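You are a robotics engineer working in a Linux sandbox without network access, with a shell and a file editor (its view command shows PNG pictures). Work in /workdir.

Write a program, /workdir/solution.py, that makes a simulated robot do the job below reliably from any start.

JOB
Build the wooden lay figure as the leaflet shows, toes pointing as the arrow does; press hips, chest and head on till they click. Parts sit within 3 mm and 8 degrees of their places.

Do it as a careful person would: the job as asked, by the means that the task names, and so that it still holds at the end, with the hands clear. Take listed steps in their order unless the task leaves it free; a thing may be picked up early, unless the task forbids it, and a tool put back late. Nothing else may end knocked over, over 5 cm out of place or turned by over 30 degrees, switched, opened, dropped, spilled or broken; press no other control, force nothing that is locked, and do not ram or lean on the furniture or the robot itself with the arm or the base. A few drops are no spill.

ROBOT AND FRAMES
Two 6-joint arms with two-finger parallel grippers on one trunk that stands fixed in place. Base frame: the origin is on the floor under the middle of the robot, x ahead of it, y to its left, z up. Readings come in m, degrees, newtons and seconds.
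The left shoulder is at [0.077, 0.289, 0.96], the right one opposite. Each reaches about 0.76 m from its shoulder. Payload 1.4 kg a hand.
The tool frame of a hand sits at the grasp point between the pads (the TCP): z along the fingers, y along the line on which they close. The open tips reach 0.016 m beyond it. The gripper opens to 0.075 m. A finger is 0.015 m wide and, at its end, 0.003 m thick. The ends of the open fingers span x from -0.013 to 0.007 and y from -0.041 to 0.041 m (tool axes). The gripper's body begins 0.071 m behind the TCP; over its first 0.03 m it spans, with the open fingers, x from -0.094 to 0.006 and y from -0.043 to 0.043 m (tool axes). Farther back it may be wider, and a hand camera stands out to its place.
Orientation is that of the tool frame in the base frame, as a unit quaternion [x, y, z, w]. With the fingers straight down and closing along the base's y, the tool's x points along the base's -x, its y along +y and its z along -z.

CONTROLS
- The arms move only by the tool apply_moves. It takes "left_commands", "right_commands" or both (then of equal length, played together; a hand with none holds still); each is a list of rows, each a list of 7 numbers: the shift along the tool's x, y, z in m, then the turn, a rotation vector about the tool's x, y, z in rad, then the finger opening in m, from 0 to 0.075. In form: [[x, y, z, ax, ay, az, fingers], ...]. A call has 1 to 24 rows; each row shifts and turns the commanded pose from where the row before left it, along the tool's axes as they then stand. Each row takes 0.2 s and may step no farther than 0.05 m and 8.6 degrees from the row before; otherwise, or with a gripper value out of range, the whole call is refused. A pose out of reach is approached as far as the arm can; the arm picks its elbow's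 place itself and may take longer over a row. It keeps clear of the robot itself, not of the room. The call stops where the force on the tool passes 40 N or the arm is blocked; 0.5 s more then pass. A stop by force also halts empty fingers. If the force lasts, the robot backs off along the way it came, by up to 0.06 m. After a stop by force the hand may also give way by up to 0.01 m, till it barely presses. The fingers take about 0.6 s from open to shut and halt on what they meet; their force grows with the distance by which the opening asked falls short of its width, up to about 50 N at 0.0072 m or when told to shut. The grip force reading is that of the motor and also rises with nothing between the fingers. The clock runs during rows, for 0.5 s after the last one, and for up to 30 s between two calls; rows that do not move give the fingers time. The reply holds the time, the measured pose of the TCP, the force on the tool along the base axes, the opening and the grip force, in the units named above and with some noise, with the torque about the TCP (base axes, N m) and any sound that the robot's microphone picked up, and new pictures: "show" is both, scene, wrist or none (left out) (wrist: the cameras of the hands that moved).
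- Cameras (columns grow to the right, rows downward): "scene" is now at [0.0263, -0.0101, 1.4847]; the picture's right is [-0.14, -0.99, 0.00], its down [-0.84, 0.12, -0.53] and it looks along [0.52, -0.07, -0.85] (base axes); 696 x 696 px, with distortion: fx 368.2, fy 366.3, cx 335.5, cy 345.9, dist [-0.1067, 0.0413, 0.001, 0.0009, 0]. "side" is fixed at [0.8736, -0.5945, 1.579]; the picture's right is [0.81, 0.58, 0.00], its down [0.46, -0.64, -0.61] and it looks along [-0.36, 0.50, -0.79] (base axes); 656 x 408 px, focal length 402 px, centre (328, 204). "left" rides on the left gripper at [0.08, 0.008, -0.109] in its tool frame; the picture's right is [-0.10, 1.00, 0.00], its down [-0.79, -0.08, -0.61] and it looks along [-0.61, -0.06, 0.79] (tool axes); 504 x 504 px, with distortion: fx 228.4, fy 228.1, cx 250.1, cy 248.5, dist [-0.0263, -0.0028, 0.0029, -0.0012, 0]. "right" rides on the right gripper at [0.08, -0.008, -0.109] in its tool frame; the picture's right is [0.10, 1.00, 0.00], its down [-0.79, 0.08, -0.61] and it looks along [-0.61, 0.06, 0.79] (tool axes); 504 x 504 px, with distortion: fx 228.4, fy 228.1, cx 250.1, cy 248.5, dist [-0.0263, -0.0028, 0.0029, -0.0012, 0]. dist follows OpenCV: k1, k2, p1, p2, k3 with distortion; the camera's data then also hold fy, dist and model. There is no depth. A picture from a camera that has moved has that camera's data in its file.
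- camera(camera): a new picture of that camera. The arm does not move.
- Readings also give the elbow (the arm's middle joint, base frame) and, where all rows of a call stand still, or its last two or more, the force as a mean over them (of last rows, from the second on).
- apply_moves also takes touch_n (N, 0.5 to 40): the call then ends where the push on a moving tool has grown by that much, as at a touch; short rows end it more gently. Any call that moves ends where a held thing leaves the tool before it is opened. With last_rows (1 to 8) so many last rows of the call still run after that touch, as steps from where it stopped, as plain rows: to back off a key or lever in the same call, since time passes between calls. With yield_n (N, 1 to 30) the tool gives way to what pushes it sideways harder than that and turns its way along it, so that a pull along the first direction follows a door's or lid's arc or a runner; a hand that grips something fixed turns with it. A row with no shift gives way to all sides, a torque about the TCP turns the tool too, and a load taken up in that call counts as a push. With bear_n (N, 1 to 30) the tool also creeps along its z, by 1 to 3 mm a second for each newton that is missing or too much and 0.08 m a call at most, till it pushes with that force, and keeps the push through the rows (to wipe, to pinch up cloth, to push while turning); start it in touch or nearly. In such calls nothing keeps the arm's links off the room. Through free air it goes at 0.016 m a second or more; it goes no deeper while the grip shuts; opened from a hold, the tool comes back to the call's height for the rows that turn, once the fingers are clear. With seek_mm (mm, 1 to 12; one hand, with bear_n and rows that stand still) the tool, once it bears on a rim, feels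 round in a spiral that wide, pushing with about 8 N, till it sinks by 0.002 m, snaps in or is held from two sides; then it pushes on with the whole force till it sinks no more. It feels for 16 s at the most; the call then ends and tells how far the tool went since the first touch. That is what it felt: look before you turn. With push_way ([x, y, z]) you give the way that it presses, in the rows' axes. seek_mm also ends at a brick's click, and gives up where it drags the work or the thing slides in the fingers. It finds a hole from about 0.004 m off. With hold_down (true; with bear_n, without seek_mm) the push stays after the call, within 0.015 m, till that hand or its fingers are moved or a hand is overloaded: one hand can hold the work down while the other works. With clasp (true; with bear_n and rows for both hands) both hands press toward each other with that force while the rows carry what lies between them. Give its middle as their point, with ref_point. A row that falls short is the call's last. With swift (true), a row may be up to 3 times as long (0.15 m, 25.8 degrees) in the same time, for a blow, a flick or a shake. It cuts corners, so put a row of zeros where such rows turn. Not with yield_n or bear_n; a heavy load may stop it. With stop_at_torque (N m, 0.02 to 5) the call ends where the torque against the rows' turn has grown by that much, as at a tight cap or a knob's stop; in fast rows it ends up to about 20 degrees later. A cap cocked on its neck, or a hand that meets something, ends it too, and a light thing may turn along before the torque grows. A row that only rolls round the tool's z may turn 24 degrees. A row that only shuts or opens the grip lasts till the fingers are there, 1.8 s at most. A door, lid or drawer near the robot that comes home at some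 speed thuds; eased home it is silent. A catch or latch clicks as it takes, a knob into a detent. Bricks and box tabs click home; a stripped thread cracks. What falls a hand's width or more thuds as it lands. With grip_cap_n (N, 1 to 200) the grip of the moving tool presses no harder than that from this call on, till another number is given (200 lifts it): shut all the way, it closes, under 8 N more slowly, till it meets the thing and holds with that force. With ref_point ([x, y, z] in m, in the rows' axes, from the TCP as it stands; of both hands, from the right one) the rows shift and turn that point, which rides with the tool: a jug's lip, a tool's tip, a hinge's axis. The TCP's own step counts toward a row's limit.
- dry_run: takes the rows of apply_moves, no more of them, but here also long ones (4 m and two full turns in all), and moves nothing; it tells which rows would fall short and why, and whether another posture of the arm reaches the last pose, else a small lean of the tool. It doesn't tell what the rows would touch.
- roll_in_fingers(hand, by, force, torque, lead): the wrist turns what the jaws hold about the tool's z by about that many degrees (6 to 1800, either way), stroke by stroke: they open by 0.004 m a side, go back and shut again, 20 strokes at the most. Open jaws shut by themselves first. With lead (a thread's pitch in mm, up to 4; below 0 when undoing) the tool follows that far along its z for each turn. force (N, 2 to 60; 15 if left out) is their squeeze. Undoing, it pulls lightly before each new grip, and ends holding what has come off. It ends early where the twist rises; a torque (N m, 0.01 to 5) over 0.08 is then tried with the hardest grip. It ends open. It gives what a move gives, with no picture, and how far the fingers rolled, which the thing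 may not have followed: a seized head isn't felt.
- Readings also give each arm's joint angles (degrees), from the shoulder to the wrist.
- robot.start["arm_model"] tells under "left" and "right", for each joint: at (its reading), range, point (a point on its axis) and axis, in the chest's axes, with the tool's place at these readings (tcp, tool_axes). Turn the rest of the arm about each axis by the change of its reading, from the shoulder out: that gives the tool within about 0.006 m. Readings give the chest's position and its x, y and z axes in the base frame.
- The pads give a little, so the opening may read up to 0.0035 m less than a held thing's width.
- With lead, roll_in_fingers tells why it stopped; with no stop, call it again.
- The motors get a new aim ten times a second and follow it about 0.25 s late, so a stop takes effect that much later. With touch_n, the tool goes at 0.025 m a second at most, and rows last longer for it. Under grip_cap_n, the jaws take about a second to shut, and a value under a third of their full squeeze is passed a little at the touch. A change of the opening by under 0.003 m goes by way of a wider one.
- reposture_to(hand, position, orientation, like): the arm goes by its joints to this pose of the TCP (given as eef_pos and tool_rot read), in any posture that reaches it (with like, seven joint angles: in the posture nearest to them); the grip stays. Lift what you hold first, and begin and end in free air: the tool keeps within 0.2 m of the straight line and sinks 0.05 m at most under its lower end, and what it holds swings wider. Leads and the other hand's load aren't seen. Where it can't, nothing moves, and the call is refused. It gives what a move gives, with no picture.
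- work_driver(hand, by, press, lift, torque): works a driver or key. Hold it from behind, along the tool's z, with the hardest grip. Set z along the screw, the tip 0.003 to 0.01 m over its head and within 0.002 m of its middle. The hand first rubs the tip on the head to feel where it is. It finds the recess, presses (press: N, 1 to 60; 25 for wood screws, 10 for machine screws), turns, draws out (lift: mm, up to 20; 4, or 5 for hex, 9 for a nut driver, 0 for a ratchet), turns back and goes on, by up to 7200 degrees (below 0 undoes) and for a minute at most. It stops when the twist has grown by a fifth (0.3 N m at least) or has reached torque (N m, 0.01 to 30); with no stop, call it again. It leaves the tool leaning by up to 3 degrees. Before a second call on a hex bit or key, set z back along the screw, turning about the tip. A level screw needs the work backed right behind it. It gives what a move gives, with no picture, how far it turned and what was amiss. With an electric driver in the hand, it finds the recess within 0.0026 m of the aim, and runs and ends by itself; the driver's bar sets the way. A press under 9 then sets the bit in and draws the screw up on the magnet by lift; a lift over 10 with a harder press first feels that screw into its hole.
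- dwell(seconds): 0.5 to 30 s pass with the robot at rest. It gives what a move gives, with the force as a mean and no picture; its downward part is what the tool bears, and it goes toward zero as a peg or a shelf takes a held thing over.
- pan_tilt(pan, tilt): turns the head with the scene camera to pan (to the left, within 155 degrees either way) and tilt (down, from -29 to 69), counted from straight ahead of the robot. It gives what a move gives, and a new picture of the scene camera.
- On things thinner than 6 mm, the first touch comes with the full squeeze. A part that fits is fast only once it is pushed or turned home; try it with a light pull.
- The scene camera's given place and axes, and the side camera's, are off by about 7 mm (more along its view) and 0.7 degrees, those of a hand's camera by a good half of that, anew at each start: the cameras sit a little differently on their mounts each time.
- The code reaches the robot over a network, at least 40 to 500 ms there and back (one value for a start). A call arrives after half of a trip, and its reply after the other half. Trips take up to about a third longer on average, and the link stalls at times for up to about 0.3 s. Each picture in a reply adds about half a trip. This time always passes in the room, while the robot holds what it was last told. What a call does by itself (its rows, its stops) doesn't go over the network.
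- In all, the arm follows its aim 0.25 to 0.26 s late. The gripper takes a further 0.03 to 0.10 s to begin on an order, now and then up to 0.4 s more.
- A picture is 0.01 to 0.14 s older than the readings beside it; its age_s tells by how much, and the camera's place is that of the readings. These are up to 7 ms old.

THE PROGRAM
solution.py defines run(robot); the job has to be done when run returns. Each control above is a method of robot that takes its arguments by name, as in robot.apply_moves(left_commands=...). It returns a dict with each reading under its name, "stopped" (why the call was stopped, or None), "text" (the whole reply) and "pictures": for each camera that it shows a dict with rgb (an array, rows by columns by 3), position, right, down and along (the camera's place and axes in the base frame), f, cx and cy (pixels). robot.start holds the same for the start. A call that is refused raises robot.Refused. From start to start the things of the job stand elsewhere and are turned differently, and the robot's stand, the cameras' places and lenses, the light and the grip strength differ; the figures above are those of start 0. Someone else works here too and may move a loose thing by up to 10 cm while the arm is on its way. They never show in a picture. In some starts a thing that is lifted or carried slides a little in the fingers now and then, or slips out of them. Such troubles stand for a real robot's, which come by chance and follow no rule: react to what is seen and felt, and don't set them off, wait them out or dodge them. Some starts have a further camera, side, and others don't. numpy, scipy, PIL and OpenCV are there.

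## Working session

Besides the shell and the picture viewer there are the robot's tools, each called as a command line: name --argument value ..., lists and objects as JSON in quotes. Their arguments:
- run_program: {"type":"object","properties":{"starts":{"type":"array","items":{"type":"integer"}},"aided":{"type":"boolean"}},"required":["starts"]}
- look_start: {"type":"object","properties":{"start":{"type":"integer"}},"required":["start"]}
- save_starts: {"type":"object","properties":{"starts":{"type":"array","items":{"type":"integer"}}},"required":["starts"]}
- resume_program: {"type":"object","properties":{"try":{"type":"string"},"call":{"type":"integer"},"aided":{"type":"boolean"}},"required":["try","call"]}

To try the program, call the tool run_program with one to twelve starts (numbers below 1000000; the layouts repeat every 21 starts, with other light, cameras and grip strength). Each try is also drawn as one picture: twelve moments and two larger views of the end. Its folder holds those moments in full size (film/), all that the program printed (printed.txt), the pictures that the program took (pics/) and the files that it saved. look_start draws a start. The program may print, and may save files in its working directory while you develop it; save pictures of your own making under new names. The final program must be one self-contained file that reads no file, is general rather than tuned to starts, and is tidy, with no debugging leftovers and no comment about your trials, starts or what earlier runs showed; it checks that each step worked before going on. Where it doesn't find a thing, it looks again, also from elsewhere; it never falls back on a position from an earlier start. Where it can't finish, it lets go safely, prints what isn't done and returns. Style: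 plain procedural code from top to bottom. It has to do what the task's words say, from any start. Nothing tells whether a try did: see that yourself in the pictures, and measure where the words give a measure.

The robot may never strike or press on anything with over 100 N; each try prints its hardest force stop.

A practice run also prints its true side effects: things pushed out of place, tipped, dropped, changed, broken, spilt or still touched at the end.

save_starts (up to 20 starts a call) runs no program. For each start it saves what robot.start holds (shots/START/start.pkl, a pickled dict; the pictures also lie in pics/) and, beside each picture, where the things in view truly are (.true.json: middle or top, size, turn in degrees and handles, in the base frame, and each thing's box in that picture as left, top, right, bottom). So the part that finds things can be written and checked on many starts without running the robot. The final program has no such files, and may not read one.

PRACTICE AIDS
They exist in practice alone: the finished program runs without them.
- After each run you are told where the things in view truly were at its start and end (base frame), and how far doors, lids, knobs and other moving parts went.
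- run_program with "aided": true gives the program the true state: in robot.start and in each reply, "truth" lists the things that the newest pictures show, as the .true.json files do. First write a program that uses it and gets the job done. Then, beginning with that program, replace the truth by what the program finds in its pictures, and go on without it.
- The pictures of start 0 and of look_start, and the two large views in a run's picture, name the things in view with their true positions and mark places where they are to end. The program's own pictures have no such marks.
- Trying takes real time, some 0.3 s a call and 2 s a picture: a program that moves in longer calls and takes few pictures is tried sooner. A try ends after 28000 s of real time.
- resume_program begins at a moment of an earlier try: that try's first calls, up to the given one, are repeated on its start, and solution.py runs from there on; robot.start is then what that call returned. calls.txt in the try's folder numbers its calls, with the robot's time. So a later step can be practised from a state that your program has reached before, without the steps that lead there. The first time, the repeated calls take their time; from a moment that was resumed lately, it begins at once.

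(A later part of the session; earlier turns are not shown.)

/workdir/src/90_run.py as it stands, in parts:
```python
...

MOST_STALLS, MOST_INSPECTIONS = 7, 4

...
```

```bash
cd /workdir && cat src/80_act.py
```

```text
# ---------------------------------------------------------------------------------------------------- handling

ON_TABLE, IN_FINGERS = spread([.7, .7, 0], [0, 0, .7]), spread([.3, .15, .3], [.4, .8, .4])
WEIGHTS, GRIP_FORCES = {'stand': 5.5}, {'stand': 200, 'hips': 25, 'chest': 25, 'head': 20}
LIGHT_GRIP, SOFT_GRIP = 10, 2
ELBOW_ROOM = .15
PRESS_FORCES = {'hips': 9, 'chest': 9, 'head': 16}
PRESS_SPOTS = {'hips': ((.013, .030), (WIDEST, .004)), 'chest': ((.013, .0533), (.036, .051)), 'head': ((0, .046),)}
HOPS = [(0, 0), (0, 0), (1.8, 0), (-1.8, 0)], [(0, 0), (0, 1.6), (0, -1.6), (3, 0), (-3, 0)]


def on_rod(thing):
    """How much a mounted thing may shift and turn between two looks."""
    return spread([.1, .1, 1], [.2, .2, 2 * (thing.shape.ways > 0)])


def grasp_of(thing):
    """The pose of the tool that holds a thing, in the thing's frame."""
    return inverse(pose(thing)) @ pose(thing.parent)


def grip(thing, move, force, *doubts):
    """Closes the fingers on a thing, looking at it twice on the way."""
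    hand = move.hand
    thing.failures.append((hand, pose(thing) @ move.hold))
    travel(hand, solve(hand, back(pose(thing) @ move.hold, move.approach)), move.opening)
    if abs(world.grip[hand] - move.opening) > MM:
        set_fingers(hand, move.opening)
    confirm(look(hand), *doubts)
    for distance in .025, .012:
        glide(hand, back(pose(thing) @ move.hold, distance), learn=.8, pace=1.3)
    refit(look(hand), *doubts)
    for _ in range(4):
        miss = glide(hand, pose(thing) @ move.hold, learn=.7)
        trace('  miss', miss * 1e3)
        if norm(miss * [.5, 1, .7]) < 1.2 * MM:
            break
    if norm(miss) > .004:
        world.sag[hand] = USUAL_SAG
        raise Setback(f'the fingers do not get to the {thing.kind}')
    set_fingers(hand, move.width + .003)
    set_fingers(hand, 0, grip_cap_n=force)
    if not max(move.width - .006, .0015) < world.opening[hand] < move.width + .004:
        thing.doubted = thing.state == 'loose'
        raise Setback(f'the fingers did not shut on the {thing.kind}')
    miss = shift((inverse(pose(hand)) @ pose(thing) @ move.hold)[:3, 3] * [1, 0, 1])
    anchor(thing, 'held', hand, pose(hand) @ miss @ inverse(move.hold), spread([1, .6, 1], 3), PADS[0])
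    thing.move = move


def pick(thing, move):
    hand = move.hand
    go_home(OTHER[hand])
    grip(thing, move, GRIP_FORCES.get(thing.kind, LIGHT_GRIP), (thing, ON_TABLE))
    world.push[hand] = UP * WEIGHTS.get(thing.kind, 0)
    glide(hand, shift(UP * .03) @ pose(hand), pace=1.5)
    refit(look(hand), (thing, IN_FINGERS))
    thing.failures.pop()


def put_down(thing, rest):
    hand, turns, move = thing.parent, alike(thing.shape), thing.move
    costs = pick_costs(hand, thing, rest, turns @ grasp_of(thing), move)
    if not np.isfinite(costs.min()):
        raise Setback(f'the {thing.kind} is held too awkwardly')
    goal = rest @ turns[costs.argmin()]
    travel(hand, solve(hand, shift(UP * .03) @ goal @ grasp_of(thing)))
    refit(look(hand), (thing, IN_FINGERS))
    glide(hand, shift(UP * .007) @ goal @ grasp_of(thing), learn=.9)
    world.push[hand] = np.zeros(3)
    glide(hand, shift(UP * -.002) @ goal @ grasp_of(thing))
    set_fingers(hand, move.opening)
    set_loose(thing, settled(thing.shape, shift((pose(thing) - goal)[:3, 3] * [1, 1, 0]) @ rest), 2, 4)
    glide(hand, back(pose(hand), move.approach), pace=2)
    confirm(look(hand), (thing, ON_TABLE))


def set_aside(thing):
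    """Puts a held thing down on a free spot: upright if the hand can, else lying, else just as it is held."""
    shape, grasp = thing.shape, grasp_of(thing)
    as_held = laid_down(shape, aimed(np.array([-.5, .5]), np.full(2, 25 * DEG)) @ inverse(grasp))
    for orientations in rest_poses(shape), as_held, shift(UP * .012) @ as_held:
        rests = free_rests(thing, 6, orientations)
        costs = [pick_costs(thing.parent, thing, rest, alike(shape) @ grasp, thing.move).min() + rest_cost(rest) for rest in rests]
        if np.isfinite(min(costs, default=np.inf)):
            return put_down(thing, rests[np.argmin(costs)])
    raise Setback(f'there is no place to put the {thing.kind} down')


def move_aside(thing, place, tight=False):
    """Takes a loose thing to a free spot away from a place. Returns whether there was a way to."""
    thing.removals += 1
    move = plan_shift(thing, [rest for rest in free_rests(thing, 6) if norm(rest[:2, 3] - place[:2]) > ELBOW_ROOM], tight)
    if np.isfinite(move.cost):
        pick(thing, move)
        put_down(thing, move.rest)
    return np.isfinite(move.cost)


def make_room(thing):
    """For a thing that no grip takes to its place: moves it or a neighbour elsewhere, if need be in a tight grip."""
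    place = pose(thing)[:3, 3]
    gaps = [(norm(pose(t)[:3, 3] - place), t.at, t) for t in world.things[1:] if t.state == 'loose']
    near = [t for gap, _, t in sorted(gaps) if gap < ELBOW_ROOM and t.removals < 8]
    crowded = any(np.isfinite(pick_costs(hand, thing, pose(thing), grip.holds, grip, near)).any()
                  for grip in grips_of(thing) for hand in HANDS)
    if not any(move_aside(t, place, tight) for tight in (False, True) for t in near if tight or crowded):
        raise Setback(f'no grip takes the {thing.kind} to its place')


# ---------------------------------------------------------------------------------------------------- threading

def tool_at(thing, step, height):
    """The tool pose that holds the thing this far above its seat."""
    return pose(step) @ shift(0, 0, height) @ thing.turned @ grasp_of(thing)


def mouth(thing, step):
    """Where the mouth of the held thing's bore is, counted from its seat."""
    return (inverse(pose(step)) @ pose(thing) @ inverse(thing.turned))[:3, 3]


def staleness(hand, target, directions):
    """A cost for looking at a target from about the same side as now."""
    return 5 * np.exp(-(norm(directions - unit(target - apply(pose(hand), LENS[hand]))) / .35) ** 2)


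def watch(thing, step, way, afresh):
    """Sets the free hand where its camera sees the rod's tip from the side, clear of the other arm's way;
    afresh: from another side than now."""
    hand, watcher = thing.parent, OTHER[thing.parent]
    tip, row = pose(step) @ shift(0, 0, step.length), pose(world.stand)[:3, X]
    F = true_frames(hand, solve(hand, tool_at(thing, step, step.length)))
    across = unit(np.cross(tip[:3, Z], tip[:3, 3] - apply(F[-1], LENS[hand])))

    def preference(directions, distances):
        in_line, stale = np.exp(-(directions @ np.cross(UP, row) / .3) ** 4), staleness(watcher, tip[:3, 3], directions)
        return 12 * distances - 6 * abs(directions @ across) + 2 * abs(directions[:, Z] + .3) + 5 * in_line + afresh * stale
    spheres = np.vstack([room_spheres(), arm_at(hand, way, thing.move.width)])
    screens = [(F[-1], piece) for piece in hand_pieces(hand, thing.move.width)] + [(F[i], piece) for i, piece in ARM_PIECES]
    travel(watcher, viewpoint(watcher, apply(tip, grid([0], [0], [-.011, -.003])), preference, spheres, screens), WIDEST)


def lower(thing, step, height, stride):
    """Leads the thing down its rod to this height, stride by stride. Returns whether it followed."""
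    start = mouth(thing, step)[Z]
    for goal in np.linspace(start, height, int((start - height) / stride) + 2)[1:] if start > height + MM else ():
        glide(thing.parent, tool_at(thing, step, goal))
        trace('  lower', np.r_[goal, mouth(thing, step)] * 1e3, world.reply[thing.parent + '_contact_force'])
        if mouth(thing, step)[Z] > goal + min(.55 * stride, .0075):
            return False
    return True


def lift_off(thing, step):
    """Lifts the held thing along its rod till it is clear of the tip."""
    rise = max(step.length + HOVER - mouth(thing, step)[Z], 0)
    glide(thing.parent, shift(pose(step)[:3, Z] * rise) @ pose(thing.parent), pace=.7)
    set_fingers(thing.parent, 0, grip_cap_n=GRIP_FORCES.get(thing.kind, LIGHT_GRIP))


def enter(thing, step, hop):
    """Brings the bore over the rod, or by hop beside where the rod seems to be, and down. Returns whether it went on.
    At the arm rods the grip is soft, so that the part gives way before the hips are levered off."""
    hand, tip = thing.parent, step.length
    thing.turned[:2, 3] += hop[:2]
    confirm(look(*HANDS), (thing, IN_FINGERS), *figure_doubts())
    for height in .017, .009:
        glide(hand, tool_at(thing, step, tip + height), learn=.8)
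    if step.parent.kind == 'chest' and step.slides:
        set_fingers(hand, 0, grip_cap_n=SOFT_GRIP)
    confirm(look(*HANDS), (thing, IN_FINGERS), *figure_doubts())
    for _ in range(4):
        glide(hand, tool_at(thing, step, tip + .0035), learn=.6)
        trace('  aim', mouth(thing, step) * 1e3 - [0, 0, tip * 1e3], hop * 1e3)
        if norm(mouth(thing, step)[:2]) < .8 * MM:
            break
    if norm(mouth(thing, step)[:2]) < .002:
        lower(thing, step, max(tip - .009, .002), .006)
        confirm(look(*HANDS), (thing, IN_FINGERS), *figure_doubts())
        where = mouth(thing, step)
        trace('mouth', where * 1e3 - [0, 0, tip * 1e3])
        if where[Z] < tip - (.0025 if step.press else .004) and norm((where + hop / 2)[:2]) < .0015 + norm(hop) / 2:
            return True
    lift_off(thing, step)
    thing.turned[:2, 3] -= hop[:2]
    return False


def push_on(thing, step):
    """Pushes a tight-fitting part far enough on to stand by itself."""
    for force in 1.5, 3, 4.5:
        if mouth(thing, step)[Z] > .003:
            glide(thing.parent, tool_at(thing, step, mouth(thing, step)[Z] - MM), push=-UP * force)
            trace('  push', force, mouth(thing, step) * 1e3)
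    relax(thing.parent)


def snap_seats():
    """The filled seats whose parts have to click."""
    return [step for step in world.steps if step.press and step.thing]


def open_joints():
    """How many of them are not fast, going by the sounds heard."""
    return len(snap_seats()) - world.sounds.count('snap') + world.sounds.count('pop')


def likeliest_open():
    """The seat whose joint needs a press, if any: after a pop the hips, which are the weakest; else the newest."""
    if open_joints() <= 0:
        for step in snap_seats():
            step.presses = 2
    elif world.sounds.count('pop') > world.pops:
        snap_seats()[0].presses = -1
    world.pops = world.sounds.count('pop')
    return min(snap_seats(), key=lambda step: step.presses) if open_joints() > 0 else None


def figure_doubts():
    """How much the figure may have moved between two looks; a trunk with an open joint can sway."""
    sway = spread([.1, .1, .3], [2, .5, .5]) if open_joints() > 0 else spread(.02, .05)
    return [(world.stand, ON_TABLE)] + [(s.thing, sway) for s in snap_seats()]


def bear_down(hand, touch, most_force, most_depth, sounds):
    """Pushes down from a pose, harder and harder, till there are more sounds. The figure gives way sideways,
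    so the tool is steered back over it before the force is raised."""
    force, aside = 0, np.zeros(3)
    for _ in range(2 * most_force + 6):
        depth = max((touch - pose(hand))[Z, 3], 0)
        if len(world.sounds) > sounds or depth > most_depth or force > most_force:
            break
        glide(hand, shift(aside - UP * (depth + MM / 2)) @ touch, push=-UP * force)
        drift = (pose(hand) - touch)[:3, 3] * [1, 1, 0]
        trace('press', force, (pose(hand) - touch)[:3, 3] * 1e3, aside * 1e3, world.reply[hand + '_contact_force'])
        aside -= .6 * drift
        force += norm(drift) < .0025
    relax(hand)


def press(step):
    """Presses a part down till its joint clicks: with the fingertips astride its pin or neck or, where they
    have no room, with its sides between the fingers, which then also set it upright."""
    kind, spheres, thing = step.kind, room_spheres() - SNUG, step.thing
    azimuth, tilt = grid(np.array(range(0, 360, 15) if kind == 'head' else (90, 270)) * DEG, np.arange(10, 86, 5) * DEG).T
    for opening, top in PRESS_SPOTS[kind]:
        clamps = opening == WIDEST
        tools = shift(UP * top) @ aimed(azimuth, tilt) @ shift(-FINGERTIP[0] * [1, 0, 1 - clamps / 2])
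        stations = [back(pose(thing) @ shift(UP * .004) @ tools, z) for z in (0, .02, .04)]
        costs = np.array([worst_costs(h, stations, opening, spheres) + 6 * tilt ** 2 + shunned(thing, h, tools)
                          + 3 * norm((pose(h) - stations[2])[:, :3, 3]) for h in HANDS])
        if np.isfinite(costs.min()):
            break
    else:
        raise Setback(f'no hand can press on the {kind}')
    i, k = np.unravel_index(costs.argmin(), costs.shape)
    hand, tool = HANDS[i], tools[k]
    trace('press with', hand, np.array([opening, azimuth[k] / DEG, tilt[k] / DEG, costs.min()]))
    step.presses += 1
    go_home(OTHER[hand])
    travel(hand, solve(hand, stations[2][k]), opening)
    set_fingers(hand, opening)
    for distance in .015, 0:
        confirm(look(hand), *figure_doubts())
        glide(hand, back(pose(thing) @ shift(UP * .004) @ tool, distance), learn=.8)
    sounds, height, touch = len(world.sounds), max(seat_error(step)[0], 0), pose(thing) @ tool
    if clamps:
        touch = pose(step) @ shift(UP * height) @ inverse(pose(thing)) @ pose(hand)
        set_fingers(hand, 0, grip_cap_n=15)
    bear_down(hand, touch, PRESS_FORCES[kind], .005 + height, sounds)
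    set_fingers(hand, opening) if clamps else glide(hand, shift(UP * .005) @ touch)
    glide(hand, back(pose(hand), .04), pace=1.5)
    if 'snap' in world.sounds[sounds:]:
        anchor(thing, 'mounted', step, pose(step), spread(.2, .5))
        step.presses = 2
    else:
        thing.failures.append((hand, touch))
    refit(look(hand), *figure_doubts())


def release(thing, step):
    """Lets go of a thing that is on its rod and draws the hand back."""
    hand, height = thing.parent, max(mouth(thing, step)[Z], 0) * (thing.kind == 'head')
    set_fingers(hand, thing.move.width + SPARE / 2)
    mount(thing, step, height)
    loosen(world.stand, spread([3, 3, 0], [0, 0, 3]) * (step.parent is world.stand))
    glide(hand, back(pose(hand), .04), pace=1.5)


def seat(thing, step, height):
    """Takes a thing that is on its rod down to this height, lets go and sees whether it sits right."""
    if step.press:
        push_on(thing, step)
    elif not lower(thing, step, height, .008 if step.slides else .025):
        relax(thing.parent)
        raise Setback(f'the {thing.kind} jams on its rod')
    release(thing, step)
    views = look(*HANDS)
    step.good = not refit(views, (thing, on_rod(thing)), *figure_doubts()) and support(thing, views)[0] > 14 \
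        and sits_right(step) and thing.kind != 'hand'


def seat_error(step):
    """How far a mounted thing sits above its seat, and how far it is turned away from the stand's front."""
    T = pose(step.thing)
    return (inverse(pose(step)) @ T)[Z, 3], wrap(heading(T[:2, X]) - heading(pose(world.stand)[:2, X])) * (step.thing.shape.ways > 0)


def sits_right(step):
    """Once the trunk is on, a part is let be unless it is near the limit, as a new grip may shake the figure apart."""
    height, turned = seat_error(step)
    trace('seated', step.kind, np.array([height * 1e3, turned / DEG]))
    return step.press or abs(height) < 2.5 * MM and abs(turned) < (6.5 if snap_seats() else 4) * DEG


def thread(thing, step):
    hand, turns = thing.parent, alike(thing.shape)
    costs, drops = thread_costs(hand, thing, step, turns @ grasp_of(thing), thing.move.width)
    if not np.isfinite(costs.min()):
        raise Setback(f'the {thing.kind} is held too awkwardly')
    thing.turned, drop = turns[costs.argmin()], drops[costs.argmin()]
    last = tool_at(thing, step, drop)
    way = solve(hand, np.array([tool_at(thing, step, step.length + HOVER), last, last @ shift(0, 0, -.04)]))
    step.failures.append((hand, last))
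    travel(hand, way[0])
    side = unit((thing.turned @ grasp_of(thing))[:3, Y] * [1, 1, 0])
    for hops in HOPS:
        watch(thing, step, way, hops is not HOPS[0])
        thing.step = step
        if any(enter(thing, step, (np.cross(side, UP) * ahead + side * aside) * MM) for ahead, aside in hops):
            seat(thing, step, drop)
            step.failures.pop()
            return
    raise Setback(f'the {thing.kind} did not find its rod')


def inspect(step):
    """Looks closely at a mounted thing, with one camera from the side and one from as far along its rod as may be.
    A hand, whose turn is hard to see, is then looked at from two other sides as well."""
    thing, axis = step.thing, pose(step)[:3, Z]
    probes, hiders = apply(pose(thing), thing.shape.middle)[None], present_spheres([thing])
    near = 'left' if axis[Y] + probes[0, Y] > 0 else 'right'

    def preference(directions, distances):
        return 25 * distances + 5 * abs(np.arccos(-directions @ axis) - angle) + again * staleness(hand, probes[0], directions)
    go_home(*HANDS)
    for again in range(1 + (thing.kind == 'hand')):
        for hand, angle in (near, 0 if thing.shape.ways else 1.3), (OTHER[near], 1.3):
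            spheres = np.vstack([room_spheres(), arm_at(OTHER[hand], true_joints(OTHER[hand]), WIDEST)])
            travel(hand, viewpoint(hand, probes, preference, spheres, hiders=hiders[hiders[:, 3] > .004]), WIDEST)
        for misfit in refit(look(*HANDS), (thing, on_rod(thing) * (.25 if again else 2)), (world.stand, ON_TABLE)):
            thing.doubted = misfit is thing and not step.press
            raise Setback(f'the {misfit.kind} is not where it should be')
    step.good = sits_right(step)


def mend(step):
    """Grips a mounted thing once more, to turn it straight or to press it home.
    A wooden hand is best gripped along its rod, so that the wrist alone turns and the figure is not shaken."""
    thing, moves = step.thing, []
    spheres = np.vstack([room_spheres([thing]), moved(pose(thing), thing.shape.spheres) - SNUG]) - SNUG
    for hand, g in [(hand, g) for g in grips_of(thing) for hand in HANDS]:
        holds, g.opening = g.holds.reshape(-1, 4, 4), g.width + SPARE * .6
        now = pose(thing) @ holds
        cost = worst_costs(hand, [now, pose(step) @ holds, back(now, APPROACH / 2), back(now, APPROACH)], g.opening, spheres)
        cost += shunned(thing, hand, holds) + np.tile(g.cost, len(g.holds)) + MAKESHIFT_COST * g.makeshift + crossing(hand, step)
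        cost += ASKEW_COST * (thing.kind == 'hand') * norm(holds[:, :3, Z] + UP)
        moves.append(new_move(cost.min(), hand, g, holds[cost.argmin()]))
    best = cheapest(moves)
    if not np.isfinite(best.cost):
        raise Setback(f'the mounted {thing.kind} cannot be gripped')
    go_home(OTHER[best.hand])
    grip(thing, best, SOFT_GRIP, *figure_doubts())
    T = inverse(pose(step)) @ pose(thing)
    thing.turned, thing.step = shift(-UP * T[Z, 3]) @ T @ turn(Z, -heading(T[:2, X]) * (thing.shape.ways > 0)), step
    glide(best.hand, tool_at(thing, step, T[Z, 3]), pace=.6)
    seat(thing, step, 0)


def withdraw(hand):
    """Takes a hand clear of what it was working on. A part that is well on its rod is left there."""
    thing = held(hand)
    if thing and thing.step:
        step, where = thing.step, mouth(thing, thing.step)
        if norm(where[:2]) < .002 and where[Z] < step.length - min(ENGAGED, step.length / 2):
            release(thing, step)
        else:
            lift_off(thing, step)
            thing.step = None
    elif not thing:
        if not world.grip[hand]:
            set_fingers(hand, world.opening[hand] + .015)
        q = solve(hand, np.array([pose(hand), back(pose(hand), .04)]))
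        now, then = clearance(hand, q, world.opening[hand], room_spheres()) if np.isfinite(strain(hand, q[1])) else (1, 1)
        if now < min(then, TRAVEL_GAP / 2):
            glide(hand, back(pose(hand), .04), pace=1.5)
```

View /workdir/runs/038_start92/film.png

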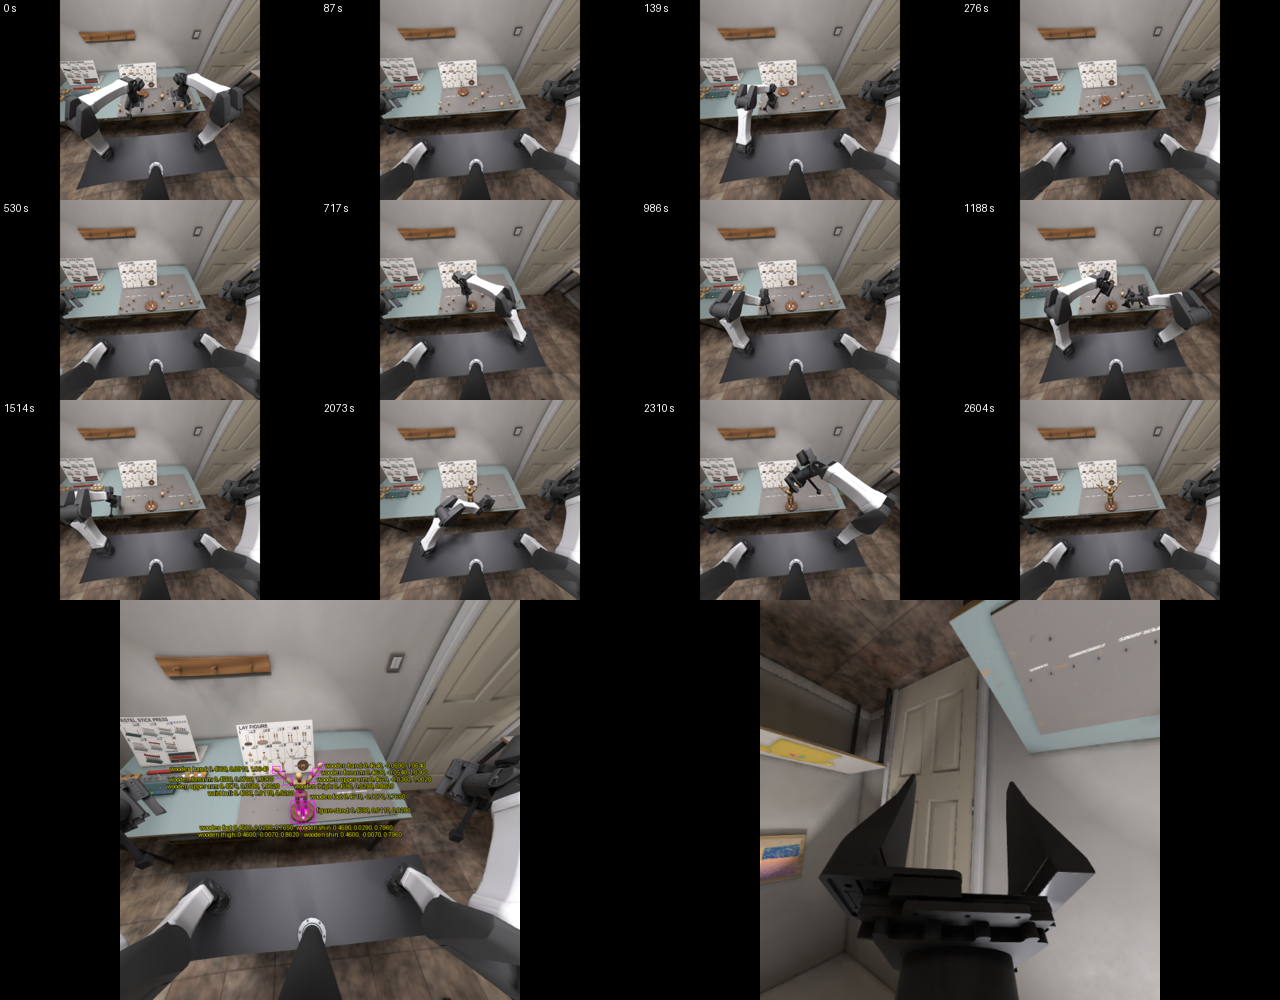

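```bash
cd /workdir && sed -i 's/^MOST_STALLS, MOST_INSPECTIONS = 7, 4/MOST_STALLS, MOST_INSPECTIONS = 12, 4/' src/90_run.py && python tools/build.py final && diff solution.py /tmp/solution_v11.py; cp solution.py /tmp/solution_v12.py; rm -rf /tmp/src_v12; cp -r src /tmp/src_v12; python -m py_compile solution.py
```

```text
2133c2133
< MOST_STALLS, MOST_INSPECTIONS = 12, 4
---
> MOST_STALLS, MOST_INSPECTIONS = 7, 4
```

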